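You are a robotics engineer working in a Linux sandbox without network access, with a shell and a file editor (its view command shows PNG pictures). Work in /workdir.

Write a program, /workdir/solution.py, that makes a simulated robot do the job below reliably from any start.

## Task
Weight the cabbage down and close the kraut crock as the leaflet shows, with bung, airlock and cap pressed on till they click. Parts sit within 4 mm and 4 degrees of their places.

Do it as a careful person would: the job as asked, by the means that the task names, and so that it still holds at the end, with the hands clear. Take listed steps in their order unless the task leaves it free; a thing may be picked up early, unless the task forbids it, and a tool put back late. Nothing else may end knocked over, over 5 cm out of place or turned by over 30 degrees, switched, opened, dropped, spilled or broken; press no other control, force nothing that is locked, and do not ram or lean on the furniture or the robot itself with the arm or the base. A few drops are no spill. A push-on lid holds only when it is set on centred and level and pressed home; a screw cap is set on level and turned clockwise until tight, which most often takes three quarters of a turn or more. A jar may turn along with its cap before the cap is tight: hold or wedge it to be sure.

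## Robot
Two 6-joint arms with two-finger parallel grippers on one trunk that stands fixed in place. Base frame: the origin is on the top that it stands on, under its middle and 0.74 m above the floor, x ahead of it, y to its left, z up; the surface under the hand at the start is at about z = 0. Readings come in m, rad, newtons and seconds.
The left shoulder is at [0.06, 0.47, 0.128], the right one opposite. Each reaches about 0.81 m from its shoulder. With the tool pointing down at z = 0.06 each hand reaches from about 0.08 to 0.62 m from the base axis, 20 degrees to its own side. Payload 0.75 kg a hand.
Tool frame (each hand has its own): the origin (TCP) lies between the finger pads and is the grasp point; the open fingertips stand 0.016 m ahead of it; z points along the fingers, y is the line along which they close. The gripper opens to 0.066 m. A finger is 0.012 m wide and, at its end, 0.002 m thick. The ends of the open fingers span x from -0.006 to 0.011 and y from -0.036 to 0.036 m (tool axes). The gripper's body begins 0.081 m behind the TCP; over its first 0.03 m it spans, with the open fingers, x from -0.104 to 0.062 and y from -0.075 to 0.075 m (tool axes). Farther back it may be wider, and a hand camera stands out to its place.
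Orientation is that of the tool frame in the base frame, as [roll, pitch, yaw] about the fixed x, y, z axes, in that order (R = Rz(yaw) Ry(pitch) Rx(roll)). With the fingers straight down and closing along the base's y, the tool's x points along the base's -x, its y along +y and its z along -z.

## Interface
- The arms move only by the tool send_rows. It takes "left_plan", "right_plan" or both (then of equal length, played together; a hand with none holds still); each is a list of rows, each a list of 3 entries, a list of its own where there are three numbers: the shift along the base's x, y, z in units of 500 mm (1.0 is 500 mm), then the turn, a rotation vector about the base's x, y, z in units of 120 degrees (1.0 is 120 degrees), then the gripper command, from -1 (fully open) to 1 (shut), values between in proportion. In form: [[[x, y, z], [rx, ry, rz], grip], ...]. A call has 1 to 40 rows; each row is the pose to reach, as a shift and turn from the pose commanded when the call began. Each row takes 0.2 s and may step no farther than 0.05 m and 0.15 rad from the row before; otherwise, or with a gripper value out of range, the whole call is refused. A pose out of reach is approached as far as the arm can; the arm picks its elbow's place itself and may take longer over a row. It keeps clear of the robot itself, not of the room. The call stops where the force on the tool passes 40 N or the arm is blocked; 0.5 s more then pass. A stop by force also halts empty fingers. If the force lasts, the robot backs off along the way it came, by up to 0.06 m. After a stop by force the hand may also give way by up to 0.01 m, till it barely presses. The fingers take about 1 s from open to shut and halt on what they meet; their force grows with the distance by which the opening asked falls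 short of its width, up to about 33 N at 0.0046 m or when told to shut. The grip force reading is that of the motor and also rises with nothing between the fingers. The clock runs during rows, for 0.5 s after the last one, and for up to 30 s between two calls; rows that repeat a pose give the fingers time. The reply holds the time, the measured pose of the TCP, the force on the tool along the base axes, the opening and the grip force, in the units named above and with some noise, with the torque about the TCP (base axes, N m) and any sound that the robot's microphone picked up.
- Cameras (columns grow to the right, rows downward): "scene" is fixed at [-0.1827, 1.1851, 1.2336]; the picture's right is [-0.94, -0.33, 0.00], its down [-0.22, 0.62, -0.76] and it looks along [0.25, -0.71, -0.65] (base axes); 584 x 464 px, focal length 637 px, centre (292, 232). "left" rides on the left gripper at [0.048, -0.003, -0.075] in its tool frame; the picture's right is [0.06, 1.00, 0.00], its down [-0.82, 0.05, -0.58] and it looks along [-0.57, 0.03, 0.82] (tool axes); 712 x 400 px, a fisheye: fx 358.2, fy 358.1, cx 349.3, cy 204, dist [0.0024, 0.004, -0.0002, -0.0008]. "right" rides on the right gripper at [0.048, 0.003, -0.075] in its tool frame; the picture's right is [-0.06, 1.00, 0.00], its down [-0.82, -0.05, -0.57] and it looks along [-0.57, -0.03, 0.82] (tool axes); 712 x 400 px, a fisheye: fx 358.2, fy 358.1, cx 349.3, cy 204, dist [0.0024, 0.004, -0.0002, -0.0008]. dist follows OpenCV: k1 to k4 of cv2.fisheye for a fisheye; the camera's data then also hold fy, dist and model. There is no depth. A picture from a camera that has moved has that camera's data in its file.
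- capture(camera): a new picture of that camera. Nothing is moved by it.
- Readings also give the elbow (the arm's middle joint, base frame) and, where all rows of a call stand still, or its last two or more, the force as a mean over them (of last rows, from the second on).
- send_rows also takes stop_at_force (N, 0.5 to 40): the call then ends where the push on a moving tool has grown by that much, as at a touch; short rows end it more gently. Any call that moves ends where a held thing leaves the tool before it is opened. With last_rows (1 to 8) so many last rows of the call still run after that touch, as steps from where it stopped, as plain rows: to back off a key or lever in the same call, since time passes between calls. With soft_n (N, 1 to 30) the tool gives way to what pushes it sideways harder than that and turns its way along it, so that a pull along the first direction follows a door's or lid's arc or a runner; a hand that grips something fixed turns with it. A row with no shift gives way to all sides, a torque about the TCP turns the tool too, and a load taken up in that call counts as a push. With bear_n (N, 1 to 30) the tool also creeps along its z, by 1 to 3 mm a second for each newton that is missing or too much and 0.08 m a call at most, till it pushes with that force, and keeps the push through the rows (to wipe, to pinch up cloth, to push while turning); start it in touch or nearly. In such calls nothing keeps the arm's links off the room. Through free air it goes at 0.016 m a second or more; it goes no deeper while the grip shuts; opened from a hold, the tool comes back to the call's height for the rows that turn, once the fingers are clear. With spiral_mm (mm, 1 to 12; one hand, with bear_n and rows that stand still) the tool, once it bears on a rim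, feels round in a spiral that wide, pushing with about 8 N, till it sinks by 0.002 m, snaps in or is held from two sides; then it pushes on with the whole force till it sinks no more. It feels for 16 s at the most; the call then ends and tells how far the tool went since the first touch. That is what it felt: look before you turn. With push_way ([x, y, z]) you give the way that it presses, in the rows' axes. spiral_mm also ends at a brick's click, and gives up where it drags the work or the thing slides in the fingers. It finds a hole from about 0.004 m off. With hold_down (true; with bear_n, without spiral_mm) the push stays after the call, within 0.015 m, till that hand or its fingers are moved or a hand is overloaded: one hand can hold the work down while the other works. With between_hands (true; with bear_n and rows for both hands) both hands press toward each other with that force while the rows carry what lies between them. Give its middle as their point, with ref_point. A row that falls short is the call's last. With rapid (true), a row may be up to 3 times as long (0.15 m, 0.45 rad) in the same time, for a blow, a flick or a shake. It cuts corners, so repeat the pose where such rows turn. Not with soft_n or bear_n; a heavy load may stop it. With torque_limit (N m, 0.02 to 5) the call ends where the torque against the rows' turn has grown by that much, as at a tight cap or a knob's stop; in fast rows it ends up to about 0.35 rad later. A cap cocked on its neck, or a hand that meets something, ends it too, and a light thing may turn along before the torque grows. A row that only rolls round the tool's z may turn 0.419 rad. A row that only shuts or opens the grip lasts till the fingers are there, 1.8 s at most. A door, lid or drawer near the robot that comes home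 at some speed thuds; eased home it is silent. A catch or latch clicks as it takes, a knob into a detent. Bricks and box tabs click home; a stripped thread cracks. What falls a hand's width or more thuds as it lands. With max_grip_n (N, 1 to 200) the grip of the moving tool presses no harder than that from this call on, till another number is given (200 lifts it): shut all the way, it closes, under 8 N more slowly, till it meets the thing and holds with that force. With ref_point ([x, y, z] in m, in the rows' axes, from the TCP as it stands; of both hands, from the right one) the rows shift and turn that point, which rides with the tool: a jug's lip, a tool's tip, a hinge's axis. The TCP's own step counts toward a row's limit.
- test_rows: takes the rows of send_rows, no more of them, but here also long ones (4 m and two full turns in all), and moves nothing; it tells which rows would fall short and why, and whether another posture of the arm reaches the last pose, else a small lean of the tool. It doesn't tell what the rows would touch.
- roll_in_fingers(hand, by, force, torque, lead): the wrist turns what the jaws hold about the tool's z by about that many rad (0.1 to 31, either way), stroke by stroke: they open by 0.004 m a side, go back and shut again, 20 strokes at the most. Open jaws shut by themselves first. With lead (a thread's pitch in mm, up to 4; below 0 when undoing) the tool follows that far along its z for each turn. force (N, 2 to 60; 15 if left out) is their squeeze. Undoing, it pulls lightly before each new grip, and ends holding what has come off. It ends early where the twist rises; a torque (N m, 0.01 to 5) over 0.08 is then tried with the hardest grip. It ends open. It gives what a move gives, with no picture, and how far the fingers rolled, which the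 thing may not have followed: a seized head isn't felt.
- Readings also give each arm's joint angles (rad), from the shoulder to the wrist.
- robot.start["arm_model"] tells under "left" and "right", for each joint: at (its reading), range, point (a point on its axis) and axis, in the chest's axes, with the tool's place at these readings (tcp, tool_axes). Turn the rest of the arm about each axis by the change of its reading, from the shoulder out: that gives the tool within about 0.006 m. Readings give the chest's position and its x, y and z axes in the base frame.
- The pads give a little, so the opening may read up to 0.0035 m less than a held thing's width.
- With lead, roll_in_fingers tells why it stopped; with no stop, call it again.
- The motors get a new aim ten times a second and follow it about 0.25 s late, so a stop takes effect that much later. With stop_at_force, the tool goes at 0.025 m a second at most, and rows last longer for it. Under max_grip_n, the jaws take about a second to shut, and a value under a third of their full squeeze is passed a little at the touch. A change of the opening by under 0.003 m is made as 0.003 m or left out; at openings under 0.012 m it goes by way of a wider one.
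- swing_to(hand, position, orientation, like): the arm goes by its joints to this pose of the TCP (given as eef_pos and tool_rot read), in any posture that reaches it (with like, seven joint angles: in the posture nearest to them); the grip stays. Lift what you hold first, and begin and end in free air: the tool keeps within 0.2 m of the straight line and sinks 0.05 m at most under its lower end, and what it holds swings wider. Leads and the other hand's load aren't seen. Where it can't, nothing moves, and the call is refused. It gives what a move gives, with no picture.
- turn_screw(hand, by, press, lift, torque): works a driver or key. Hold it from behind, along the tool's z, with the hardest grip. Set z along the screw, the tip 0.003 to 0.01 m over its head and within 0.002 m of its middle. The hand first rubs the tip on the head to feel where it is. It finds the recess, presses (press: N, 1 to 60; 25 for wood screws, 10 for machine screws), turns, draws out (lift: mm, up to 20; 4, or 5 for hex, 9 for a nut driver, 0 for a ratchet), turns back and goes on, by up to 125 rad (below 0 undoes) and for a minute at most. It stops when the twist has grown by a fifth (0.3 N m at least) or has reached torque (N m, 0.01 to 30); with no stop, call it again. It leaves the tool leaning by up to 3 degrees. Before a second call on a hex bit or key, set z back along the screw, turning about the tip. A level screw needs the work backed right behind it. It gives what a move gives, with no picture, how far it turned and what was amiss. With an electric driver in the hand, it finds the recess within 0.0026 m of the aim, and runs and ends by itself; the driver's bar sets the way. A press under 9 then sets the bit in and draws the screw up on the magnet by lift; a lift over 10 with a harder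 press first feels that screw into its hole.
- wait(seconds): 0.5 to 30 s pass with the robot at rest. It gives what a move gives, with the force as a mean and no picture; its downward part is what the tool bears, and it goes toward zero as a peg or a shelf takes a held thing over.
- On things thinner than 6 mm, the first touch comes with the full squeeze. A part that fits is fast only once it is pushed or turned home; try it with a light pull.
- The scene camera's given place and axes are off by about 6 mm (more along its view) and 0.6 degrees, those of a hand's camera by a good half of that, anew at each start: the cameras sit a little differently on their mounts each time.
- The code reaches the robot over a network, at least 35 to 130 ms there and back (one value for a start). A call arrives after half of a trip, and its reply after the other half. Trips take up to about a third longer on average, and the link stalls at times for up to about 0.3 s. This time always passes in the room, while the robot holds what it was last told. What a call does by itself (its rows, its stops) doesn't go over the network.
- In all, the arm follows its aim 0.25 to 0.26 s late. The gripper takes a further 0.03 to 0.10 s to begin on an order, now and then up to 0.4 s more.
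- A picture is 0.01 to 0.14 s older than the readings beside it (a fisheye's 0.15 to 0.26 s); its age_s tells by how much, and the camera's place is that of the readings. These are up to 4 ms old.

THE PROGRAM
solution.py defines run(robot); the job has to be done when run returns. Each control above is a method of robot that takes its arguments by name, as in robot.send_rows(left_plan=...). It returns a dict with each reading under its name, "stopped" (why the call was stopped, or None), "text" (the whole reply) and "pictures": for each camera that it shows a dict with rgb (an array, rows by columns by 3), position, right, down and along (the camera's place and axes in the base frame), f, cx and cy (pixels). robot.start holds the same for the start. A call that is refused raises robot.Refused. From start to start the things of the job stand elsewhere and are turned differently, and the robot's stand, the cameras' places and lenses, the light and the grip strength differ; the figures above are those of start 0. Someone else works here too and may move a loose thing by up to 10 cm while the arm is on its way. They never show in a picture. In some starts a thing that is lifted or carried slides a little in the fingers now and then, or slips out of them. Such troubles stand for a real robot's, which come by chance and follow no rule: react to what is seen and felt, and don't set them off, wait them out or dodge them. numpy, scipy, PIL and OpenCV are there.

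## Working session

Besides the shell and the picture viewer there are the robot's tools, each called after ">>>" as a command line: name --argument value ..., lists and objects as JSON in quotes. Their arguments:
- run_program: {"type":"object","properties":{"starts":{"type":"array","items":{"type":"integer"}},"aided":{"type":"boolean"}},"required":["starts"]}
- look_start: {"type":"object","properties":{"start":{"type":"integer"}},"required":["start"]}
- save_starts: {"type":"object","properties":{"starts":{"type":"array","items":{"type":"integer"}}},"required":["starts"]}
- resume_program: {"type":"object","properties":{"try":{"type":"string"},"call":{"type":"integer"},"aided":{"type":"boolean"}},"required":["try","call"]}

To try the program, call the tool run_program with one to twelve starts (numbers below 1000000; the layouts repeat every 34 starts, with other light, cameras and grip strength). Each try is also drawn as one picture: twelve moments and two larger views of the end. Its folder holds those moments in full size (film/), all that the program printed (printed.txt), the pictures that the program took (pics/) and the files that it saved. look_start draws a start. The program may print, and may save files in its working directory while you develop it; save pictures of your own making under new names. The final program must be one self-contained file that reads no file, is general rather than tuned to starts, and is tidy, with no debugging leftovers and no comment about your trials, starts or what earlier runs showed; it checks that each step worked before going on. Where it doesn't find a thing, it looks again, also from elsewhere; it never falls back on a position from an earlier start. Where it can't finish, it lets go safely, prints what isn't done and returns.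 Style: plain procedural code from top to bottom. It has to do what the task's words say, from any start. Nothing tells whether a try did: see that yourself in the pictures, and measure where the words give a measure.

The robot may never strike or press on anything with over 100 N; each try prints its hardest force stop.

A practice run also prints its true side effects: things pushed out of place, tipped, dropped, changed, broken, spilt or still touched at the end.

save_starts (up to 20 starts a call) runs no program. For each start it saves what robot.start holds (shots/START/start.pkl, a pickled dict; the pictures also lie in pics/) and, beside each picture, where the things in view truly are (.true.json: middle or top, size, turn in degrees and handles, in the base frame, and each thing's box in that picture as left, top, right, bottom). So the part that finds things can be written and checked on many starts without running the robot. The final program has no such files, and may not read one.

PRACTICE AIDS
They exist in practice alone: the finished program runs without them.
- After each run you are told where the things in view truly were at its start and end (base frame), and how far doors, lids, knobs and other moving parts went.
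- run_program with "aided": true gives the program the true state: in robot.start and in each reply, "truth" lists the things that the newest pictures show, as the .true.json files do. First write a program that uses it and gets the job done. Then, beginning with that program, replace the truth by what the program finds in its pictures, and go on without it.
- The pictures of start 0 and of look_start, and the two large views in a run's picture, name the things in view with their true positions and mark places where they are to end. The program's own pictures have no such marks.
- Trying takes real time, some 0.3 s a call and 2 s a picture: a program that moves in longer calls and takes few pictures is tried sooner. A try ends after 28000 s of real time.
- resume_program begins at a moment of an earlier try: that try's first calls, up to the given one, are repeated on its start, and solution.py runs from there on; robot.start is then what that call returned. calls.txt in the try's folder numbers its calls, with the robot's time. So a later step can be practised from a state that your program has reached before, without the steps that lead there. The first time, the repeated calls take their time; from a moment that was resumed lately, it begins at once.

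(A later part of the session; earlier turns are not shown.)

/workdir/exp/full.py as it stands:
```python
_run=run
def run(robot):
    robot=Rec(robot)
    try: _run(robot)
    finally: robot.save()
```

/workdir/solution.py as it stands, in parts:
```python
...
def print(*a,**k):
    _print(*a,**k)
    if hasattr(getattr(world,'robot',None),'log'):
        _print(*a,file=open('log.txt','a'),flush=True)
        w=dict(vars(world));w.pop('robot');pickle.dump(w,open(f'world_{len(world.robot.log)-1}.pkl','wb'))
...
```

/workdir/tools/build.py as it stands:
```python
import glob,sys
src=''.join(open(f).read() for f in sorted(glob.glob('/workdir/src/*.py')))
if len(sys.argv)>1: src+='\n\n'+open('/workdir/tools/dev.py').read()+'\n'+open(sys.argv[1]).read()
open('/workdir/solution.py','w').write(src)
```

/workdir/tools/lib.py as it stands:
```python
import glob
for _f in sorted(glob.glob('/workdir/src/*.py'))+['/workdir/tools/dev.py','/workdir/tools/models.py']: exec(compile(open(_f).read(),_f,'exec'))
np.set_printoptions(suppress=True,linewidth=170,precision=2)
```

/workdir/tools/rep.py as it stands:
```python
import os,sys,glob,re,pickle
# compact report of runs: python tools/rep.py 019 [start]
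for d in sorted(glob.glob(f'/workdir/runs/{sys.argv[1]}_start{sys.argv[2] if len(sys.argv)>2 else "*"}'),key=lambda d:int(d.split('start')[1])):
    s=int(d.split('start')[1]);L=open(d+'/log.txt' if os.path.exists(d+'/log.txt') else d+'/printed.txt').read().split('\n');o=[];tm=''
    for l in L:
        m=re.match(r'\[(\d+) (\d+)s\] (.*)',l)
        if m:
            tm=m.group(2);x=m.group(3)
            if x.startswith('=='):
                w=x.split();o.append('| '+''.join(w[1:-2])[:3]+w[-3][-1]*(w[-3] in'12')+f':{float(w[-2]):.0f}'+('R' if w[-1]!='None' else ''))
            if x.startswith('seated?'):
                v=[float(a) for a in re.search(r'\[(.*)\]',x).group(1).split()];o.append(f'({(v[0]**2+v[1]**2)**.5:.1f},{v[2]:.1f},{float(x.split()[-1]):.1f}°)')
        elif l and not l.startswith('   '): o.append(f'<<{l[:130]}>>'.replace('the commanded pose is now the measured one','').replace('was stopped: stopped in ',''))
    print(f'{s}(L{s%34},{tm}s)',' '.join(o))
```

```bash
cd /workdir && export OMP_NUM_THREADS=1 OPENBLAS_NUM_THREADS=1 && cat > tools/lint.py <<'E'
import ast,sys,builtins,symtable
f=sys.argv[1] if len(sys.argv)>1 else '/workdir/solution.py'
s=open(f).read();top=symtable.symtable(s,f,'exec')
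G={x.get_name() for x in top.get_symbols() if x.is_assigned() or x.is_imported() or x.is_namespace()}
used=set()
def walk(t):
    for x in t.get_symbols():
        n=x.get_name()
        if x.is_referenced() and (x.is_global() or t is top):
            used.add(n)
            if n not in G and not hasattr(builtins,n): print('UNDEFINED',n,'in',t.get_name(),t.get_lineno())
        if t.get_type()=='function' and x.is_local() and not x.is_referenced() and n!='_' and not n.startswith('.') and not any(n in c.get_identifiers() for c in allc(t)): print('unused local',n,t.get_name())
    for c in t.get_children(): walk(c)
def allc(t):
    for c in t.get_children():
        yield c
        yield from allc(c)
walk(top)
print('unused globals',sorted(G-used-{'run'}))
print('long lines',[i+1 for i,l in enumerate(s.split('\n')) if len(l)>130], 'lines',s.count('\n'))
E
python tools/build.py exp/full.py && python tools/lint.py && (python tools/plan1.py "range(0,34,2)" > /tmp/p0.txt 2>&1 & python tools/plan1.py "range(1,34,2)" > /tmp/p1.txt 2>&1; wait; sort -n /tmp/p0.txt /tmp/p1.txt)
```

```text
unused local ys corners
unused local zs corners
unused local count outline
unused local count flanks
unused local width finger_corners
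unused local side finger_corners
unused local width finger_solids
unused local xx develop
unused local xy develop
unused local yy develop
unused local steep develop
unused local apart_from in_view
unused local edginess likely_poses
unused local eye observe
unused local tips leg_is_free
unused local inward exits
unused local level_poses candidates
unused local pose section_of
unused local merits_at scan
unused local pictures peek
unused local depths grips_of
unused local fingers grips_of
unused local palm grips_of
unused local grips placing_costs
unused local costs placing_costs
unused local lift placing_costs
unused local kinds truth_now
unused globals ['aided_refind', 'aided_survey', 'os', 'rays_of']
long lines [771, 1154, 1175, 1483, 1681, 1682, 1724, 1775, 1797, 1803, 1818, 1831, 1838, 1844, 1851] lines 1857
 0 fol l3/23/23 wei l3/15/15 wei l4/23/23 gas l4/8/8 lid r2/0/0 bun r4/0/0 air r6/0/90 flo r3/15/15 cap r3/0/0  12
 1 fol l2/8/8 wei l3/15/15 wei l3/0/0 gas l3/0/0 lid r2/8/8 bun r3/8/8 air r4/38/53 flo r3/30/30 cap r4/8/8  13
 2 fol l2/8/8 wei l3/8/8 wei l3/8/8 gas l3/0/0 lid r2/8/8 bun l4/15/15 air r5/15/75 flo r3/23/23 cap r4/15/15  13
 3 fol l2/8/8 wei l3/8/8 wei l3/8/8 gas l3/0/0 lid r2/8/8 bun r3/8/8 air r4/30/60 flo r3/23/23 cap r4/15/15  14
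 4 fol l3/15/15 wei l3/15/15 wei l3/8/8 gas l3/0/0 lid r2/15/15 bun r4/8/8 air r6/23/68 flo r3/15/15 cap r3/0/0  12
 5 fol r2/8/8 wei l6/30/30 wei l4/23/23 gas r3/8/8 lid r2/15/15 bun r3/0/0 air r4/23/68 flo r3/15/15 cap r3/0/0  13
 6 fol l2/8/8 wei l2/0/0 wei l3/8/8 gas l3/0/0 lid r2/15/15 bun r3/15/15 air l5/38/53 flo r4/38/38 cap r4/23/23  13
 7 fol l2/8/8 wei l3/8/8 wei l3/0/0 gas l3/0/0 lid r2/8/8 bun r3/8/8 air r4/15/75 flo r3/15/15 cap r4/15/15  11
 8 fol l2/8/8 wei l3/8/8 wei l3/8/8 gas l3/0/0 lid r2/8/8 bun r4/8/8 air r8/8/83 flo r3/15/15 cap r4/8/8  12
 9 fol l2/8/8 wei l3/15/15 wei l3/0/0 gas l3/0/0 lid r2/8/8 bun r3/8/8 air l4/38/53 flo r3/15/15 cap r4/8/8  13
10 fol l2/0/0 wei l3/8/8 wei l3/0/0 gas l3/0/0 lid r2/8/8 bun r3/8/8 air r4/15/75 flo r3/23/23 cap r4/23/23  13
11 fol l2/8/8 wei l3/15/15 wei l3/0/0 gas l3/0/0 lid r2/8/8 bun l4/23/23 air r4/23/68 flo r3/30/30 cap r4/8/8  13
12 fol l2/8/8 wei l4/23/23 wei l3/0/0 gas l3/0/0 lid r2/15/15 bun r3/8/8 air r6/8/83 flo r3/23/23 cap r4/8/8  12
13 fol l2/8/8 wei l3/0/0 wei l3/8/8 gas l3/0/0 lid r2/15/15 bun r3/8/8 air r5/15/75 flo r3/23/23 cap r4/8/8  12
14 fol r3/8/8 wei l4/23/23 wei l4/23/23 gas l4/15/15 lid r2/15/15 bun r3/8/8 air r4/23/68 flo r3/8/8 cap r3/0/0  13
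15 fol l2/8/8 wei l3/8/8 wei l3/0/0 gas l3/0/0 lid r2/15/15 bun r4/23/23 air r8/8/83 flo r3/23/23 cap r4/15/15  11
16 fol l2/0/0 wei l3/8/8 wei l3/8/8 gas l3/0/0 lid r2/8/8 bun r3/8/8 air r7/15/75 flo r3/15/15 cap r4/15/15  12
17 fol l2/8/8 wei l3/0/0 wei l3/8/8 gas l3/0/0 lid r2/8/8 bun r3/8/8 air r6/23/68 flo r3/23/23 cap r4/15/15  11
18 fol r3/0/0 wei l3/15/15 wei l3/15/15 gas r3/0/0 lid r2/15/15 bun r3/0/0 air r4/23/68 flo r3/8/8 cap r3/0/0  13
19 fol l2/8/8 wei l3/15/15 wei l3/8/8 gas l3/0/0 lid r2/15/15 bun r3/8/8 air r11/33/60 flo r3/23/23 cap r4/15/15  10
20 fol r2/8/8 wei l4/23/23 wei l4/23/23 gas l4/8/8 lid r2/8/8 bun r4/8/8 air r4/23/68 flo r3/8/8 cap r4/8/8  12
21 fol l2/15/15 wei l3/8/8 wei l3/15/15 gas l3/0/0 lid r2/0/0 bun r3/0/0 air r6/0/90 flo r3/8/8 cap r3/0/0  13
22 fol l2/15/15 wei l4/15/15 wei l3/8/8 gas l3/0/0 lid r2/15/15 bun r4/15/15 air r4/23/68 flo r3/15/15 cap r4/8/8  12
23 fol l2/8/8 wei l3/15/15 wei l3/0/0 gas l3/0/0 lid r2/8/8 bun r3/8/8 air r6/27/68 flo r3/23/23 cap r4/8/8  13
24 fol l2/8/8 wei l3/8/8 wei l3/8/8 gas l3/0/0 lid r2/8/8 bun r3/0/0 air r5/15/75 flo r3/15/15 cap r3/8/8  13
25 fol l2/8/8 wei l4/8/8 wei l3/8/8 gas l3/0/0 lid r2/15/15 bun r3/8/8 air r4/30/60 flo r3/23/23 cap r4/8/8  13
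26 fol r3/8/8 wei l3/15/15 wei l4/23/23 gas l3/8/8 lid r2/15/15 bun r3/0/0 air r3/38/53 flo r3/8/8 cap r4/8/8  14
27 fol l3/15/15 wei l3/8/8 wei l3/15/15 gas l3/0/0 lid r2/0/0 bun r3/8/8 air r4/15/75 flo r3/15/15 cap r4/15/15  12
28 fol l2/0/0 wei l2/0/0 wei l3/0/0 gas l3/0/0 lid l3/23/23 bun r4/23/23 air r4/23/68 flo r4/38/38 cap l5/15/15  12
29 fol l2/15/15 wei l3/8/8 wei l8/38/38R l4/23/23 gas l3/0/0 lid r2/8/8 bun r5/3/68 air r8/0/90 flo r3/23/23 cap r4/8/8  15
30 fol l2/8/8 wei l3/8/8 wei l3/0/0 gas l3/0/0 lid r2/8/8 bun r7/38/53R r5/23/68 air r7/8/83 flo r3/23/23 cap r4/23/23  29
31 fol r2/0/0 wei l4/23/23 wei l5/23/23 gas l4/15/15 lid r2/8/8 bun r3/8/8 air r4/30/60 flo r3/15/15 cap r3/0/0  12
32 fol l2/8/8 wei l3/8/8 wei l3/8/8 gas l3/0/0 lid r2/8/8 bun l4/23/23 air r4/30/60 flo r3/23/23 cap r4/15/15  12
33 fol r2/0/0 wei l4/23/23 wei l5/23/23 gas r3/0/0 lid r2/15/15 bun r3/0/0 air r6/8/83 flo r2/8/8 cap r4/8/8  13
```

>>> run_program --starts '[221,222,223,224,225,226,227,228,229,230,231,232]' --aided true

```text
start 221: the program ran to its end; ended at 885 s after 456 calls; force stops 0; side effects: none; picture: runs/023_start221/film.png
truly, at the start (base frame, m): kraut crock middle [0.255, -0.02, 0.066], turned -81.0 degrees; wooden follower middle [0.182, 0.196, 0.022], turned 52.0 degrees; half weight middle [0.297, 0.384, 0.017], turned -175.0 degrees; half weight middle [0.53, 0.351, 0.017], turned -59.0 degrees; rubber gasket middle [0.405, 0.187, 0.018], turned -86.0 degrees; crock lid middle [0.13, -0.212, 0.019], turned 176.0 degrees; red float middle [0.408, -0.416, 0.017], turned 26.0 degrees; rubber bung middle [0.393, -0.31, 0.014], turned 108.0 degrees; airlock middle [0.435, -0.009, 0.018], turned 130.0 degrees; airlock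 cap middle [0.205, -0.351, 0.007], turned -122.0 degrees; pickling salt box middle [0.3, -0.55, 0.055], turned -98.0 degrees; ring rest middle [0.405, 0.187, 0.008], turned -86.0 degrees; kraut tamper middle [0.48, -0.52, 0.127], turned -90.0 degrees; drying block middle [0.423, -0.122, 0.015], turned -74.0 degrees; leaflet middle [0.607, -0.125, 0.133], turned -90.0 degrees
truly, at the end (base frame, m): kraut crock middle [0.255, -0.02, 0.066], turned -81.0 degrees; rubber gasket middle [0.256, -0.019, 0.124], turned -160.0 degrees; crock lid middle [0.256, -0.019, 0.138], turned 54.0 degrees; red float middle [0.256, -0.019, 0.207], turned -141.0 degrees; rubber bung middle [0.256, -0.019, 0.156], turned -63.0 degrees; airlock middle [0.256, -0.019, 0.189], turned -58.0 degrees; airlock cap middle [0.256, -0.019, 0.227], turned 149.0 degrees; cabbage middle [0.3, 0.565, 0.068], turned -70.0 degrees; pickling salt box middle [0.3, -0.55, 0.055], turned -98.0 degrees; kraut tamper middle [0.48, -0.52, 0.127], turned -90.0 degrees; cabbage middle [0.5, 0.545, 0.068], turned 50.0 degrees

start 222: the program ran to its end; ended at 769 s after 336 calls; force stops 0; side effects: kraut bung is still touched; picture: runs/023_start222/film.png
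truly, at the start (base frame, m): kraut crock middle [0.222, -0.098, 0.066], turned 0.0 degrees; wooden follower middle [0.176, 0.063, 0.022], turned 3.0 degrees; half weight middle [0.357, 0.263, 0.017], turned 18.0 degrees; half weight middle [0.096, 0.213, 0.017], turned 19.0 degrees; rubber gasket middle [0.41, 0.03, 0.018], turned -88.0 degrees; crock lid middle [0.183, -0.332, 0.019], turned -179.0 degrees; red float middle [0.37, -0.441, 0.017], turned -175.0 degrees; rubber bung middle [0.405, -0.182, 0.014], turned 176.0 degrees; airlock middle [0.32, -0.514, 0.018], turned -114.0 degrees; airlock cap middle [0.459, -0.431, 0.007], turned 104.0 degrees; cabbage middle [0.3, 0.465, 0.068], turned -70.0 degrees; pickling salt box middle [0.3, -0.65, 0.055], turned -98.0 degrees; cabbage middle [0.5, 0.445, 0.068], turned 50.0 degrees; kraut tamper middle [0.48, -0.62, 0.127], turned -90.0 degrees; drying block middle [0.405, -0.265, 0.015], turned -90.0 degrees
truly, at the end (base frame, m): kraut crock middle [0.222, -0.098, 0.066], turned 0.0 degrees; rubber gasket middle [0.222, -0.098, 0.124], turned -132.0 degrees; crock lid middle [0.222, -0.098, 0.138], turned 112.0 degrees; red float middle [0.37, -0.441, 0.017], turned -175.0 degrees; rubber bung middle [0.401, -0.186, 0.15], turned 175.0 degrees; airlock middle [0.32, -0.514, 0.018], turned -114.0 degrees; airlock cap middle [0.459, -0.431, 0.007], turned 104.0 degrees; drying block middle [0.405, -0.265, 0.015], turned -90.0 degrees; leaflet middle [0.621, -0.195, 0.133], turned -91.0 degrees; ring rest middle [0.409, 0.03, 0.008], turned -88.0 degrees; cabbage middle [0.3, 0.465, 0.068], turned -70.0 degrees; cabbage middle [0.5, 0.445, 0.068], turned 50.0 degrees
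placing the weight 2: the weight 2 is not where it was
placing the bung: the bung can't be set down as it is held
placing the bung: the bung can't be set down as it is held
placing the bung: the bung can't be set down as it is held
placing the bung: the bung can't be set down as it is held
placing the bung: the bung can't be set down as it is held
placing the bung: the bung can't be set down as it is held
placing the bung: the bung can't be set down as it is held
placing the bung: the bung can't be set down as it is held
placing the bung: the bung can't be set down as it is held
placing the bung: the bung can't be set down as it is held
Stopped: placing the bung did not work out. Not done: bung, airlock, float, cap.
The arms are not at rest: the bung can't be set down as it is held.

start 223: the program ran to its end; ended at 1017 s after 450 calls; force stops 0; side effects: none; picture: runs/023_start223/film.png
truly, at the start (base frame, m): kraut crock middle [0.28, 0.0, 0.066], turned -90.0 degrees; wooden follower middle [0.23, 0.215, 0.022], turned -101.0 degrees; half weight middle [0.221, 0.383, 0.017], turned 167.0 degrees; half weight middle [0.554, 0.313, 0.017], turned 57.0 degrees; rubber gasket middle [0.451, 0.11, 0.018], turned -92.0 degrees; crock lid middle [0.135, -0.264, 0.019], turned -175.0 degrees; red float middle [0.211, -0.111, 0.017], turned -8.0 degrees; rubber bung middle [0.403, -0.349, 0.014], turned -91.0 degrees; airlock middle [0.458, -0.111, 0.018], turned 94.0 degrees; airlock cap middle [0.58, -0.295, 0.007], turned -57.0 degrees; drying block middle [0.405, -0.165, 0.015], turned -90.0 degrees; ring rest middle [0.451, 0.11, 0.008], turned -92.0 degrees; leaflet middle [0.654, -0.007, 0.133], turned -86.0 degrees; cabbage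 middle [0.3, 0.565, 0.068], turned -70.0 degrees
truly, at the end (base frame, m): kraut crock middle [0.28, 0.0, 0.066], turned -90.0 degrees; rubber gasket middle [0.281, 0.0, 0.124], turned -123.0 degrees; crock lid middle [0.281, 0.0, 0.138], turned -14.0 degrees; red float middle [0.282, 0.001, 0.207], turned 87.0 degrees; rubber bung middle [0.281, 0.0, 0.156], turned 71.0 degrees; airlock middle [0.281, 0.0, 0.189], turned -46.0 degrees; airlock cap middle [0.281, 0.0, 0.227], turned 65.0 degrees; cabbage middle [0.3, 0.565, 0.068], turned -70.0 degrees; pickling salt box middle [0.3, -0.55, 0.055], turned -98.0 degrees; kraut tamper middle [0.48, -0.52, 0.127], turned -90.0 degrees; cabbage middle [0.5, 0.545, 0.068], turned 50.0 degrees
placing the cap: the cap is not where it was

start 224: the program ran to its end; ended at 2530 s after 602 calls; force stops 0; side effects: none; picture: runs/023_start224/film.png
truly, at the start (base frame, m): kraut crock middle [0.28, -0.1, 0.066], turned -90.0 degrees; wooden follower middle [0.178, 0.052, 0.022], turned -90.0 degrees; half weight middle [0.209, 0.247, 0.017], turned 153.0 degrees; half weight middle [0.474, 0.24, 0.017], turned -142.0 degrees; rubber gasket middle [0.403, 0.065, 0.018], turned -91.0 degrees; crock lid middle [0.183, -0.305, 0.019], turned 2.0 degrees; red float middle [0.292, -0.343, 0.017], turned -88.0 degrees; rubber bung middle [0.42, -0.18, 0.014], turned 53.0 degrees; airlock middle [0.466, -0.349, 0.018], turned -137.0 degrees; airlock cap middle [0.3, -0.271, 0.007], turned 107.0 degrees; cabbage middle [0.3, 0.465, 0.068], turned -70.0 degrees; pickling salt box middle [0.3, -0.65, 0.055], turned -98.0 degrees; cabbage middle [0.5, 0.445, 0.068], turned 50.0 degrees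; kraut tamper middle [0.48, -0.62, 0.127], turned -90.0 degrees; drying block middle [0.405, -0.265, 0.015], turned -90.0 degrees
truly, at the end (base frame, m): kraut crock middle [0.28, -0.1, 0.066], turned -90.0 degrees; wooden follower middle [0.357, -0.425, 0.022], turned -60.0 degrees; half weight middle [0.209, 0.247, 0.017], turned 153.0 degrees; half weight middle [0.474, 0.24, 0.017], turned -142.0 degrees; rubber gasket middle [0.403, 0.065, 0.018], turned -91.0 degrees; crock lid middle [0.183, -0.305, 0.019], turned 2.0 degrees; red float middle [0.292, -0.343, 0.017], turned -88.0 degrees; rubber bung middle [0.42, -0.18, 0.014], turned 53.0 degrees; airlock middle [0.466, -0.349, 0.018], turned -137.0 degrees; airlock cap middle [0.3, -0.271, 0.007], turned 107.0 degrees; cabbage middle [0.3, 0.465, 0.068], turned -70.0 degrees; pickling salt box middle [0.3, -0.65, 0.055], turned -98.0 degrees; cabbage middle [0.5, 0.445, 0.068], turned 50.0 degrees; kraut tamper middle [0.48, -0.62, 0.127], turned -90.0 degrees; drying block middle [0.405, -0.265, 0.015], turned -90.0 degrees
placing the follower: the crock is not where it was
placing the follower: the crock is nowhere to be seen
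placing the follower: the crock is nowhere to be seen
placing the follower: the crock is nowhere to be seen
placing the follower: the crock is nowhere to be seen
placing the follower: the crock is nowhere to be seen
placing the follower: the crock is nowhere to be seen
placing the follower: the crock is nowhere to be seen
placing the follower: the crock is nowhere to be seen
placing the follower: the crock is nowhere to be seen
Stopped: placing the follower did not work out. Not done: follower, weight 1, weight 2, gasket, lid, bung, airlock, float, cap.

start 225: the program ran to its end; ended at 808 s after 399 calls; force stops 0; side effects: none; picture: runs/023_start225/film.png
truly, at the start (base frame, m): kraut crock middle [0.227, -0.059, 0.066], turned 168.0 degrees; wooden follower middle [0.217, 0.188, 0.022], turned 145.0 degrees; half weight middle [0.304, 0.353, 0.017], turned -158.0 degrees; half weight middle [0.511, 0.33, 0.017], turned -83.0 degrees; rubber gasket middle [0.428, 0.114, 0.018], turned -93.0 degrees; crock lid middle [0.207, -0.277, 0.019], turned -139.0 degrees; red float middle [0.341, -0.206, 0.017], turned -87.0 degrees; rubber bung middle [0.372, -0.251, 0.014], turned -97.0 degrees; airlock middle [0.395, -0.032, 0.018], turned -155.0 degrees; airlock cap middle [0.368, -0.34, 0.007], turned -171.0 degrees; drying block middle [0.405, -0.165, 0.015], turned -90.0 degrees; ring rest middle [0.428, 0.114, 0.008], turned -93.0 degrees; leaflet middle [0.647, -0.011, 0.133], turned -87.0 degrees
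truly, at the end (base frame, m): kraut crock middle [0.227, -0.059, 0.066], turned 168.0 degrees; rubber gasket middle [0.228, -0.059, 0.124], turned -154.0 degrees; crock lid middle [0.228, -0.058, 0.138], turned 127.0 degrees; red float middle [0.228, -0.059, 0.207], turned 134.0 degrees; rubber bung middle [0.228, -0.058, 0.156], turned 119.0 degrees; airlock middle [0.228, -0.058, 0.189], turned -60.0 degrees; airlock cap middle [0.228, -0.058, 0.227], turned 85.0 degrees; cabbage middle [0.3, 0.565, 0.068], turned -70.0 degrees; pickling salt box middle [0.3, -0.55, 0.055], turned -98.0 degrees; kraut tamper middle [0.48, -0.52, 0.127], turned -90.0 degrees; cabbage middle [0.5, 0.545, 0.068], turned 50.0 degrees

start 226: the program ran to its end; ended at 853 s after 416 calls; force stops 0; side effects: none; picture: runs/023_start226/film.png
truly, at the start (base frame, m): kraut crock middle [0.27, -0.056, 0.066], turned -85.0 degrees; wooden follower middle [0.145, 0.171, 0.022], turned 157.0 degrees; half weight middle [0.209, 0.364, 0.017], turned 179.0 degrees; half weight middle [0.374, 0.319, 0.017], turned 176.0 degrees; rubber gasket middle [0.387, 0.159, 0.018], turned -99.0 degrees; crock lid middle [0.139, -0.286, 0.019], turned -103.0 degrees; red float middle [0.115, -0.133, 0.017], turned 165.0 degrees; rubber bung middle [0.413, -0.08, 0.014], turned -75.0 degrees; airlock middle [0.468, -0.406, 0.018], turned -171.0 degrees; airlock cap middle [0.357, -0.346, 0.007], turned -130.0 degrees; kraut tamper middle [0.48, -0.57, 0.127], turned -90.0 degrees; pickling salt box middle [0.3, -0.6, 0.055], turned -98.0 degrees; ring rest middle [0.387, 0.159, 0.008], turned -99.0 degrees; drying block middle [0.405, -0.215, 0.015], turned -90.0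 degrees; leaflet middle [0.64, -0.027, 0.133], turned -85.0 degrees
truly, at the end (base frame, m): kraut crock middle [0.27, -0.056, 0.066], turned -85.0 degrees; rubber gasket middle [0.269, -0.056, 0.124], turned -143.0 degrees; crock lid middle [0.271, -0.055, 0.138], turned 92.0 degrees; red float middle [0.27, -0.056, 0.207], turned -91.0 degrees; rubber bung middle [0.271, -0.055, 0.156], turned -106.0 degrees; airlock middle [0.271, -0.055, 0.189], turned -61.0 degrees; airlock cap middle [0.271, -0.055, 0.227], turned 153.0 degrees; cabbage middle [0.3, 0.515, 0.068], turned -70.0 degrees; pickling salt box middle [0.3, -0.6, 0.055], turned -98.0 degrees; cabbage middle [0.5, 0.495, 0.068], turned 50.0 degrees; kraut tamper middle [0.48, -0.57, 0.127], turned -90.0 degrees

start 227: the program ran to its end; ended at 1107 s after 558 calls; force stops 0; side effects: none; picture: runs/023_start227/film.png
truly, at the start (base frame, m): kraut crock middle [0.272, -0.004, 0.066], turned -90.0 degrees; wooden follower middle [0.222, 0.159, 0.022], turned -81.0 degrees; half weight middle [0.176, 0.298, 0.017], turned -29.0 degrees; half weight middle [0.508, 0.333, 0.017], turned 179.0 degrees; rubber gasket middle [0.428, 0.2, 0.018], turned -103.0 degrees; crock lid middle [0.258, -0.188, 0.019], turned 77.0 degrees; red float middle [0.416, -0.037, 0.017], turned 0.0 degrees; rubber bung middle [0.378, -0.394, 0.014], turned -69.0 degrees; airlock middle [0.22, -0.349, 0.018], turned 121.0 degrees; airlock cap middle [0.465, -0.318, 0.007], turned -38.0 degrees; drying block middle [0.405, -0.165, 0.015], turned -90.0 degrees; ring rest middle [0.428, 0.2, 0.008], turned -103.0 degrees; leaflet middle [0.65, 0.007, 0.133], turned -93.0 degrees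; kraut tamper middle [0.48, -0.52, 0.127], turned -90.0 degrees; cabbage middle [0.3, 0.565, 0.068], turned -70.0 degrees
truly, at the end (base frame, m): kraut crock middle [0.272, -0.004, 0.066], turned -90.0 degrees; rubber gasket middle [0.273, -0.005, 0.124], turned -146.0 degrees; crock lid middle [0.273, -0.003, 0.138], turned 78.0 degrees; red float middle [0.273, -0.004, 0.207], turned -44.0 degrees; rubber bung middle [0.273, -0.003, 0.156], turned 152.0 degrees; airlock middle [0.273, -0.003, 0.189], turned -134.0 degrees; airlock cap middle [0.273, -0.003, 0.227], turned -171.0 degrees; cabbage middle [0.3, 0.565, 0.068], turned -70.0 degrees; pickling salt box middle [0.3, -0.55, 0.055], turned -98.0 degrees; kraut tamper middle [0.48, -0.52, 0.127], turned -90.0 degrees; cabbage middle [0.5, 0.545, 0.068], turned 50.0 degrees
placing the follower: the follower is not where it was
placing the bung: the bung can't be set down as it is held

start 228: the program ran to its end; ended at 697 s after 372 calls; force stops 1, the hardest at 55 N; side effects: kraut bung is still touched; kraut airlock is still touched; picture: runs/023_start228/film.png
truly, at the start (base frame, m): kraut crock middle [0.198, -0.035, 0.066], turned -94.0 degrees; wooden follower middle [0.15, 0.154, 0.022], turned 161.0 degrees; half weight middle [0.252, 0.364, 0.017], turned -27.0 degrees; half weight middle [0.425, 0.376, 0.017], turned 175.0 degrees; rubber gasket middle [0.409, 0.11, 0.018], turned -69.0 degrees; crock lid middle [0.191, -0.284, 0.019], turned 126.0 degrees; red float middle [0.486, -0.286, 0.017], turned -157.0 degrees; rubber bung middle [0.373, -0.252, 0.014], turned -98.0 degrees; airlock middle [0.48, -0.229, 0.018], turned -94.0 degrees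; airlock cap middle [0.358, -0.358, 0.007], turned 34.0 degrees; ring rest middle [0.409, 0.11, 0.008], turned -69.0 degrees; pickling salt box middle [0.3, -0.55, 0.055], turned -98.0 degrees; kraut tamper middle [0.48, -0.52, 0.127], turned -90.0 degrees; leaflet middle [0.627, -0.011, 0.133], turned -91.0 degrees; drying block middle [0.405, -0.165, 0.015], turned -90.0 degrees
truly, at the end (base frame, m): kraut crock middle [0.198, -0.035, 0.066], turned -94.0 degrees; rubber gasket middle [0.197, -0.035, 0.124], turned -143.0 degrees; crock lid middle [0.199, -0.034, 0.138], turned 43.0 degrees; red float middle [0.486, -0.286, 0.017], turned -157.0 degrees; rubber bung middle [0.199, -0.034, 0.156], turned 127.0 degrees; airlock middle [0.2, -0.036, 0.212], turned -53.0 degrees; airlock cap middle [0.358, -0.358, 0.007], turned 34.0 degrees; ring rest middle [0.409, 0.11, 0.008], turned -69.0 degrees; drying block middle [0.405, -0.165, 0.015], turned -90.0 degrees; leaflet middle [0.627, -0.011, 0.133], turned -91.0 degrees
Stopped: row 1 steps farther than a row can; nothing moved. Not done: airlock, float, cap.
The arms are not at rest: the right arm was stopped: stopped in row 3 (right hand): the force on the tool passed its limit at 55 N (the readings are from after the stop); the commanded pose is now the measured one.

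start 229: the program ran to its end; ended at 1200 s after 618 calls; force stops 0; side effects: none; picture: runs/023_start229/film.png
truly, at the start (base frame, m): kraut crock middle [0.243, 0.002, 0.066], turned -81.0 degrees; wooden follower middle [0.102, 0.206, 0.022], turned -45.0 degrees; half weight middle [0.263, 0.411, 0.017], turned 7.0 degrees; half weight middle [0.545, 0.302, 0.017], turned 8.0 degrees; rubber gasket middle [0.431, 0.115, 0.018], turned -99.0 degrees; crock lid middle [0.121, -0.265, 0.019], turned 100.0 degrees; red float middle [0.493, -0.141, 0.017], turned -18.0 degrees; rubber bung middle [0.357, -0.284, 0.014], turned -170.0 degrees; airlock middle [0.424, -0.377, 0.018], turned -174.0 degrees; airlock cap middle [0.452, -0.309, 0.007], turned -81.0 degrees; drying block middle [0.405, -0.165, 0.015], turned -90.0 degrees; ring rest middle [0.431, 0.115, 0.008], turned -99.0 degrees; leaflet middle [0.637, 0.008, 0.133], turned -93.0 degrees; kraut tamper middle [0.48, -0.52, 0.127], turned -90.0 degrees; pickling salt box middle [0.3, -0.55, 0.055], turned -98.0 degrees; cabbage middle [0.3, 0.565, 0.068], turned -70.0 degrees
truly, at the end (base frame, m): kraut crock middle [0.243, 0.003, 0.066], turned -81.0 degrees; rubber gasket middle [0.243, 0.004, 0.124], turned -144.0 degrees; crock lid middle [0.243, 0.004, 0.138], turned 10.0 degrees; red float middle [0.242, 0.003, 0.207], turned 58.0 degrees; rubber bung middle [0.243, 0.004, 0.156], turned -67.0 degrees; airlock middle [0.243, 0.004, 0.189], turned -66.0 degrees; airlock cap middle [0.243, 0.004, 0.227], turned 161.0 degrees; cabbage middle [0.3, 0.565, 0.068], turned -70.0 degrees; pickling salt box middle [0.3, -0.55, 0.055], turned -98.0 degrees; kraut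 tamper middle [0.48, -0.52, 0.127], turned -90.0 degrees; cabbage middle [0.5, 0.545, 0.068], turned 50.0 degrees
placing the bung: the bung can't be set down as it is held
placing the bung: the bung doesn't go home

start 230: the program ran to its end; ended at 902 s after 439 calls; force stops 0; side effects: none; picture: runs/023_start230/film.png
truly, at the start (base frame, m): kraut crock middle [0.249, -0.095, 0.066], turned -84.0 degrees; wooden follower middle [0.211, 0.092, 0.022], turned -95.0 degrees; half weight middle [0.231, 0.25, 0.017], turned 101.0 degrees; half weight middle [0.561, 0.162, 0.017], turned -81.0 degrees; rubber gasket middle [0.42, 0.055, 0.018], turned -90.0 degrees; crock lid middle [0.132, -0.297, 0.019], turned -168.0 degrees; red float middle [0.266, -0.345, 0.017], turned 112.0 degrees; rubber bung middle [0.327, -0.42, 0.014], turned 59.0 degrees; airlock middle [0.462, -0.334, 0.018], turned 89.0 degrees; airlock cap middle [0.432, -0.506, 0.007], turned 152.0 degrees; cabbage middle [0.3, 0.465, 0.068], turned -70.0 degrees; pickling salt box middle [0.3, -0.65, 0.055], turned -98.0 degrees; cabbage middle [0.5, 0.445, 0.068], turned 50.0 degrees; kraut tamper middle [0.48, -0.62, 0.127], turned -90.0 degrees; drying block middle [0.405, -0.265, 0.015], turned -90.0 degrees
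truly, at the end (base frame, m): kraut crock middle [0.249, -0.095, 0.066], turned -84.0 degrees; rubber gasket middle [0.249, -0.095, 0.124], turned -120.0 degrees; crock lid middle [0.248, -0.094, 0.138], turned 36.0 degrees; red float middle [0.249, -0.093, 0.207], turned 27.0 degrees; rubber bung middle [0.248, -0.094, 0.156], turned -57.0 degrees; airlock middle [0.248, -0.094, 0.189], turned -60.0 degrees; airlock cap middle [0.248, -0.094, 0.227], turned -27.0 degrees; cabbage middle [0.3, 0.465, 0.068], turned -70.0 degrees; pickling salt box middle [0.3, -0.65, 0.055], turned -98.0 degrees; cabbage middle [0.5, 0.445, 0.068], turned 50.0 degrees; kraut tamper middle [0.48, -0.62, 0.127], turned -90.0 degrees; drying block middle [0.405, -0.265, 0.015], turned -90.0 degrees

start 231: the program ran to its end; ended at 1537 s after 669 calls; force stops 0; side effects: none; picture: runs/023_start231/film.png
truly, at the start (base frame, m): kraut crock middle [0.28, -0.05, 0.066], turned -90.0 degrees; wooden follower middle [0.234, 0.137, 0.022], turned -99.0 degrees; half weight middle [0.415, 0.275, 0.017], turned -77.0 degrees; half weight middle [0.219, 0.282, 0.017], turned 142.0 degrees; rubber gasket middle [0.42, 0.105, 0.018], turned -90.0 degrees; crock lid middle [0.211, -0.243, 0.019], turned -12.0 degrees; red float middle [0.363, -0.334, 0.017], turned -119.0 degrees; rubber bung middle [0.316, -0.433, 0.014], turned -24.0 degrees; airlock middle [0.447, -0.306, 0.018], turned 40.0 degrees; airlock cap middle [0.218, -0.391, 0.007], turned -39.0 degrees; kraut tamper middle [0.48, -0.57, 0.127], turned -90.0 degrees; pickling salt box middle [0.3, -0.6, 0.055], turned -98.0 degrees; ring rest middle [0.42, 0.105, 0.008], turned -90.0 degrees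; drying block middle [0.404, -0.221, 0.015], turned -88.0 degrees; leaflet middle [0.623, -0.064, 0.133], turned -93.0 degrees
truly, at the end (base frame, m): kraut crock middle [0.228, -0.019, 0.066], turned -89.0 degrees; rubber gasket middle [0.229, -0.018, 0.124], turned -153.0 degrees; crock lid middle [0.228, -0.018, 0.138], turned -40.0 degrees; red float middle [0.228, -0.017, 0.207], turned -170.0 degrees; rubber bung middle [0.228, -0.018, 0.156], turned 62.0 degrees; airlock middle [0.228, -0.018, 0.189], turned -66.0 degrees; airlock cap middle [0.228, -0.018, 0.227], turned 110.0 degrees; cabbage middle [0.3, 0.515, 0.068], turned -70.0 degrees; pickling salt box middle [0.3, -0.6, 0.055], turned -98.0 degrees; kraut tamper middle [0.48, -0.57, 0.127], turned -90.0 degrees; cabbage middle [0.5, 0.495, 0.068], turned 50.0 degrees
measuring the crock: the crock is not where it was
placing the bung: the bung doesn't go home

start 232: the program ran to its end; ended at 898 s after 427 calls; force stops 0; side effects: none; picture: runs/023_start232/film.png
truly, at the start (base frame, m): kraut crock middle [0.28, 0.1, 0.066], turned -90.0 degrees; wooden follower middle [0.117, 0.165, 0.022], turned -102.0 degrees; half weight middle [0.336, 0.425, 0.017], turned 26.0 degrees; half weight middle [0.497, 0.458, 0.017], turned -92.0 degrees; rubber gasket middle [0.415, 0.272, 0.018], turned -80.0 degrees; crock lid middle [0.165, -0.154, 0.019], turned -103.0 degrees; red float middle [0.341, -0.176, 0.017], turned 76.0 degrees; rubber bung middle [0.34, -0.253, 0.014], turned 137.0 degrees; airlock middle [0.377, -0.088, 0.018], turned -21.0 degrees; airlock cap middle [0.267, -0.028, 0.007], turned -173.0 degrees; drying block middle [0.434, -0.027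, 0.015], turned -112.0 degrees; ring rest middle [0.415, 0.272, 0.008], turned -80.0 degrees; leaflet middle [0.638, 0.093, 0.133], turned -95.0 degrees
truly, at the end (base frame, m): kraut crock middle [0.28, 0.1, 0.066], turned -90.0 degrees; half weight middle [0.282, 0.128, 0.093], turned 1.0 degrees; rubber gasket middle [0.28, 0.1, 0.124], turned -29.0 degrees; crock lid middle [0.282, 0.094, 0.142], turned 174.0 degrees; red float middle [0.278, 0.1, 0.211], turned 38.0 degrees; rubber bung middle [0.282, 0.095, 0.16], turned -136.0 degrees; airlock middle [0.281, 0.097, 0.193], turned -149.0 degrees; airlock cap middle [0.267, -0.028, 0.007], turned -173.0 degrees; pickling salt box middle [0.3, -0.45, 0.055], turned -98.0 degrees; kraut tamper middle [0.48, -0.42, 0.127], turned -90.0 degrees; cabbage middle [0.3, 0.665, 0.068], turned -70.0 degrees; cabbage middle [0.5, 0.645, 0.068], turned 50.0 degrees; ring rest middle [0.415, 0.273, 0.008], turned -80.0 degrees
placing the gasket: the left arm was stopped: stopped in row 28 (left hand): the held thing left the tool; the commanded pose is now the measured one
placing the float: no way to grip the float is free
placing the float: no way to grip the float is free
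placing the float: no way to grip the float is free
placing the float: no way to grip the float is free
placing the float: no way to grip the float is free
placing the float: no way to grip the float is free
placing the float: no way to grip the float is free
placing the float: no way to grip the float is free
placing the float: no way to grip the float is free
Stopped: placing the float did not work out. Not done: float, cap.
```

```bash
cd /workdir && python tools/rep.py 023 | cut -c1-900
```

```text
221(L17,1087s) | fol:2 (0.5,-0.6,0.1°) | wei1:3 (0.6,-0.8,0.8°) | wei2:3 (0.5,-0.2,1.0°) | gas:3 (0.7,-0.0,0.1°) | lid:2 (1.5,0.6,0.5°) | bun:3 (0.2,0.0,0.1°) | air:6 (0.2,-0.1,0.3°) | flo:3 (0.4,0.7,0.8°) | cap:4 (0.2,0.3,0.1°)
222(L18,943s) | fol:3 (0.8,-1.1,0.3°) | wei1:4 (0.7,-1.1,1.5°) | wei2:4 <<placing the weight 2: the weight 2 is not where it was>> | wei2:infR | wei2:4 (1.0,0.4,1.0°) | gas:4 (0.9,0.1,0.3°) | lid:2 (0.6,-0.1,0.3°) | bun:3 <<placing the bung: the bung can't be set down as it is held>> <<placing the bung: the bung can't be set down as it is held>> <<placing the bung: the bung can't be set down as it is held>> <<placing the bung: the bung can't be set down as it is held>> <<placing the bung: the bung can't be set down as it is held>> <<placing the bung: the bung can't be set down as it is held>> <<placing the bung: the bung can't be set down as it is held>> <<placing the bung: the bung can't be set down as it is held>> <<placing the bung: the bung can't be set down as it is held>> <<placing the bung: the bung can't be set down as it is held>> <<Stopped: placing the bung did not work out. No
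223(L19,1197s) | fol:2 (0.8,-0.2,0.1°) | wei1:3 (0.7,-0.0,1.2°) | wei2:3 (3.0,-1.2,1.0°) | gas:3 (0.9,-0.4,0.1°) | lid:2 (0.4,-0.1,0.2°) | bun:3 (0.4,0.4,0.1°) | air:11 (0.3,0.0,0.3°) | flo:3 (1.7,0.4,1.2°) | cap:5 <<placing the cap: the cap is not where it was>> | cap:4 (0.0,0.1,0.4°)
224(L20,2937s) | fol:2 <<placing the follower: the crock is not where it was>> <<placing the follower: the crock is nowhere to be seen>> <<placing the follower: the crock is nowhere to be seen>> <<placing the follower: the crock is nowhere to be seen>> <<placing the follower: the crock is nowhere to be seen>> <<placing the follower: the crock is nowhere to be seen>> <<placing the follower: the crock is nowhere to be seen>> <<placing the follower: the crock is nowhere to be seen>> <<placing the follower: the crock is nowhere to be seen>> <<placing the follower: the crock is nowhere to be seen>> <<Stopped: placing the follower did not work out. Not done: follower, weight 1, weight 2, gasket, lid, bung, airlock, float, cap.>>
225(L21,1042s) | fol:2 (0.4,-0.2,0.2°) | wei1:3 (0.2,-0.8,1.0°) | wei2:3 (0.9,-0.2,0.4°) | gas:3 (1.1,0.1,0.1°) | lid:2 (0.9,0.2,0.3°) | bun:3 (0.1,0.2,0.1°) | air:6 (0.2,0.3,0.1°) | flo:3 (0.3,0.4,0.4°) | cap:3 (0.2,0.2,0.3°)
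226(L22,1081s) | fol:2 (0.8,-0.9,0.1°) | wei1:3 (0.4,0.1,0.6°) | wei2:4 (1.1,-1.7,0.9°) | gas:3 (1.1,0.1,0.1°) | lid:2 (0.6,0.2,0.4°) | bun:4 (0.1,0.2,0.2°) | air:4 (0.4,0.4,0.2°) | flo:3 (0.7,0.1,0.6°) | cap:4 (0.1,0.2,0.4°)
227(L23,1398s) | fol:2 <<placing the follower: the follower is not where it was>> | fol:2 (1.1,-0.2,0.2°) | wei1:3 (1.0,-0.7,0.5°) | wei2:3 (1.4,-0.4,1.3°) | gas:3 (1.4,-0.1,0.1°) | lid:2 (1.2,-0.1,0.4°) | bun:3 <<placing the bung: the bung can't be set down as it is held>> | bun:3 (0.2,0.2,0.1°) | air:7 (0.3,-0.1,0.3°) | flo:4 (1.0,0.3,2.1°) | cap:4 (0.5,0.2,0.3°)
228(L24,977s) | fol:2 (0.1,-0.4,0.1°) | wei1:3 (0.8,0.3,1.0°) | wei2:3 (2.5,1.6,1.1°) | gas:3 (1.1,0.2,0.2°) | lid:2 (0.1,-0.1,0.2°) | bun:3 (0.1,0.3,0.1°) | air:4 <<Stopped: row 1 steps farther than a row can; nothing moved. Not done: airlock, float, cap.>> <<The arms are not at rest: the right arm row 3 (right hand): the force on the tool passed its limit at 55 N>>
229(L25,1495s) | fol:2 (0.9,-0.2,0.2°) | wei1:3 (1.5,-1.3,1.2°) | wei2:4 (0.4,0.7,0.6°) | gas:3 (0.7,-0.0,0.2°) | lid:2 (1.0,-0.2,0.2°) | bun:3 <<placing the bung: the bung can't be set down as it is held>> | bun:3 <<placing the bung: the bung doesn't go home>> | bun:3 (0.1,0.4,0.2°) | air:4 (0.9,-0.0,0.7°) | flo:3 (0.3,0.1,1.0°) | cap:4 (0.4,0.1,0.1°)
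230(L26,1115s) | fol:3 (1.7,-0.4,0.4°) | wei1:5 (1.2,-0.5,0.4°) | wei2:3 (0.5,0.6,1.4°) | gas:3 (0.6,0.2,0.0°) | lid:2 (1.0,0.4,0.4°) | bun:3 (0.2,0.2,0.1°) | air:3 (0.3,0.0,0.1°) | flo:3 (0.9,0.1,1.4°) | cap:4 (0.2,0.1,0.3°)
231(L27,1705s) <<measuring the crock: the crock is not where it was>> | fol:3 (1.2,-0.8,0.1°) | wei1:3 (0.5,2.0,1.1°) | wei2:3 (0.5,-0.4,1.4°) | gas:3 (1.0,-0.0,0.0°) | lid:2 (0.4,0.3,0.4°) | bun:3 <<placing the bung: the bung doesn't go home>> | bun:infR | bun:5 (0.4,0.4,0.1°) | air:4 (0.1,0.0,0.1°) | flo:3 (1.5,-0.1,1.5°) | cap:4 (0.3,0.2,0.3°)
232(L28,1163s) | fol:2 (0.6,-0.3,0.1°) | wei1:3 (1.7,-0.4,0.6°) | wei2:3 (1.1,-0.4,0.8°) | gas:3 <<placing the gasket: the left arm row 28 (left hand): the held thing left the tool; the commanded pose is n>> | gas:4 (0.3,0.1,0.1°) | lid:3 (0.5,0.3,0.2°) | bun:4 (0.3,-0.0,0.0°) | air:4 (0.6,-0.2,0.4°) | flo:4 (4.4,-0.8,4.3°) | flo:inf <<placing the float: no way to grip the float is free>> | flo:inf <<placing the float: no way to grip the float is free>> | flo:inf <<placing the float: no way to grip the float is free>> | flo:inf <<placing the float: no way to grip the float is free>> | flo:inf <<placing the float: no way to grip the float is free>> | flo:inf <<placing the float: no way to grip the float is free>> | flo:inf <<placing the float: no way to grip the float is free>> | flo:inf <<placing the float: no way to grip the float is free>> | flo:inf <<placing the float: no way to grip 
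```

```bash
cd /workdir && grep -n -A22 "== bung" runs/023_start222/log.txt | cut -c1-260 | head -50; cat tools/events.py tools/calls.py tools/again.py
```

```text
140:[303 889s] == bung 3.209 None
141-[303 889s]    right lean 0.1089 0.0001 [ 0.7  0.4  1.6  0.   1.1 -0.9] [1.1 0.1 1.6 0.  1.4 2.2]
142-[313 903s] gripped bung 0.0257 27.1 [ 0.4  0.1  0.1  1.  -1.5 -3.1]
143-[315 907s]     gauge ['right'] [20.  15.  -1.  -1.  -1.  -1.  -1.  -1.  -1.  20.3 -1.  19.2 20.4 -1.  15.5 -1.  15.7 -1.  21.5 -1. ] [  25.     0.9  -25.5   -6.9 1358.3  -44.4] ['bung']
144-[315 907s]    TRUTH bung [0.403, -0.184, 0.037] [0.023, 0.051] tilt 1 yaw 176.0 | est [ 396.3 -213.4   48.5] tilt 78.3
145-placing the bung: the bung can't be set down as it is held
146-[318 917s]     gauge ['right'] [41.  35.8] [ 1.6  0.1 -0.   2.4 17.3 -1.3] ['bung']
147-[318 917s]    TRUTH bung [0.404, -0.184, 0.048] [0.033, 0.062] tilt 1 yaw 176.0 | est [ 396.5 -215.    59.3] tilt 79.3
148-placing the bung: the bung can't be set down as it is held
149-[320 920s]     gauge ['right'] [40.7 40. ] [ 1.  -0.2 -0.5 -0.6 12.9 -4.8] ['bung']
150-[320 920s]    TRUTH bung [0.403, -0.184, 0.057] [0.043, 0.072] tilt 1 yaw 176.0 | est [ 396.4 -216.2   69.7] tilt 80.4
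151-placing the bung: the bung can't be set down as it is held
152-[322 923s]     gauge ['right'] [39.  40.5] [ 0.6 -0.2  2.1 -6.7 12.1 -0.6] ['bung']
153-[322 923s]    TRUTH bung [0.403, -0.184, 0.068] [0.053, 0.082] tilt 1 yaw 176.0 | est [ 396.  -217.    77.7] tilt 81.0
154-placing the bung: the bung can't be set down as it is held
155-[324 926s]     gauge ['right'] [40.5 42.6] [ 1.   0.7 -0.8 19.1  9.4  4.6] ['bung']
156-[324 926s]    TRUTH bung [0.403, -0.184, 0.079] [0.064, 0.093] tilt 1 yaw 176.0 | est [ 395.3 -218.3   89.8] tilt 81.6
157-placing the bung: the bung can't be set down as it is held
158-[326 929s]     gauge ['right'] [41.2 38.5] [ 0.6  0.7 -1.   5.   6.8  0.7] ['bung']
159-[326 929s]    TRUTH bung [0.402, -0.185, 0.09] [0.076, 0.105] tilt 1 yaw 176.0 | est [ 393.5 -219.7  102.6] tilt 82.0
160-placing the bung: the bung can't be set down as it is held
161-[328 932s]     gauge ['right'] [36.2 38.7] [  0.7  -2.6  -1.2 -83.3   9.5 -20.3] ['bung']
162-[328 932s]    TRUTH bung [0.401, -0.186, 0.101] [0.087, 0.116] tilt 1 yaw 176.0 | est [ 396.  -220.8  114.9] tilt 82.5
# python tools/events.py 020_start165 : truth changes of things lying low (moves, drops), stops
import sys,pickle,numpy as np
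for d in sys.argv[1:]:
    L=pickle.load(open(f'/workdir/runs/{d}/rec.pkl','rb'));known={};print('##',d)
    for i,(n,kw,r,_) in enumerate(L):
        if r.get('stopped'): print(i,r['time'],'STOP',r['stopped'][:70],[np.round(r[h+'_eef_pos'],3).tolist() for h in('left','right') if h+'_plan' in kw])
        if n not in('capture','start'): continue
        for t in r.get('truth',[]):
            c=np.array(t['centre']);K=known.setdefault(t['name'],[]);n0=2 if t['name'] in('half weight','cabbage') else 1
            if any(np.linalg.norm(c-k)<0.004 for k in K): continue
            if len(K)>=n0 and t['foot_top_z'][0]<0.02: print(i,'NEW',t['name'],c,'tilt',t['tilt'],'yaw',t['yaw'],'| was',[k.tolist() for k in K[:n0]])
            if t['foot_top_z'][0]<0.02: K.append(c)
# python tools/calls.py 021_start170 from to [name]
import sys,pickle,numpy as np
np.set_printoptions(suppress=True,linewidth=200,precision=3)
L=pickle.load(open(f'/workdir/runs/{sys.argv[1]}/rec.pkl','rb'))
for i in range(int(sys.argv[2]),int(sys.argv[3])):
    n,kw,r,_=L[i];h=kw.get('camera') or kw.get('hand') or [k[:-5] for k in kw if k.endswith('_plan')][0]
    tr=[(t['centre'],t['tilt']) for t in r.get('truth',[]) if len(sys.argv)>4 and sys.argv[4] in t['name']]
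    if n=='capture': print(i,'pic',h,tr)
    else: print(i,r['time'],h,len(kw.get(h+'_plan',[])),np.array(r[h+'_eef_pos']),np.array(r[h+'_contact_force']),r[h+'_width'],r[h+'_grasp_force'],r.get('heard') or '',(r['stopped'] or '')[:40],tr or '')
# replay a recorded run with its own solution.py; saves the world at the end / at a call:  python tools/again.py 020_start165 [call]
import sys,pickle,os
d='/workdir/runs/'+sys.argv[1];stop=int(sys.argv[2]) if len(sys.argv)>2 else 10**9
os.makedirs('/tmp/again',exist_ok=True);os.chdir('/tmp/again')
exec(open(d+'/solution.py').read())
L=pickle.load(open(d+'/rec.pkl','rb'))
class End(BaseException): pass
class Replay:
    class Refused(Exception): pass
    def __init__(s): s.i=1;s.start=L[0][2]
    def __getattr__(s,n):
        if n=='log': raise AttributeError(n)
        def f(**kw):
            if s.i>=min(len(L),stop+1): raise End
            name,kw0,r,_=L[s.i];assert name==n,(s.i,name,n);s.i+=1;return r
        return f
compare=lambda *a:None
try: _run(Replay())
except End: pass
w=dict(vars(world));w.pop('robot');pickle.dump(w,open(d+'/world_end.pkl','wb'))
```

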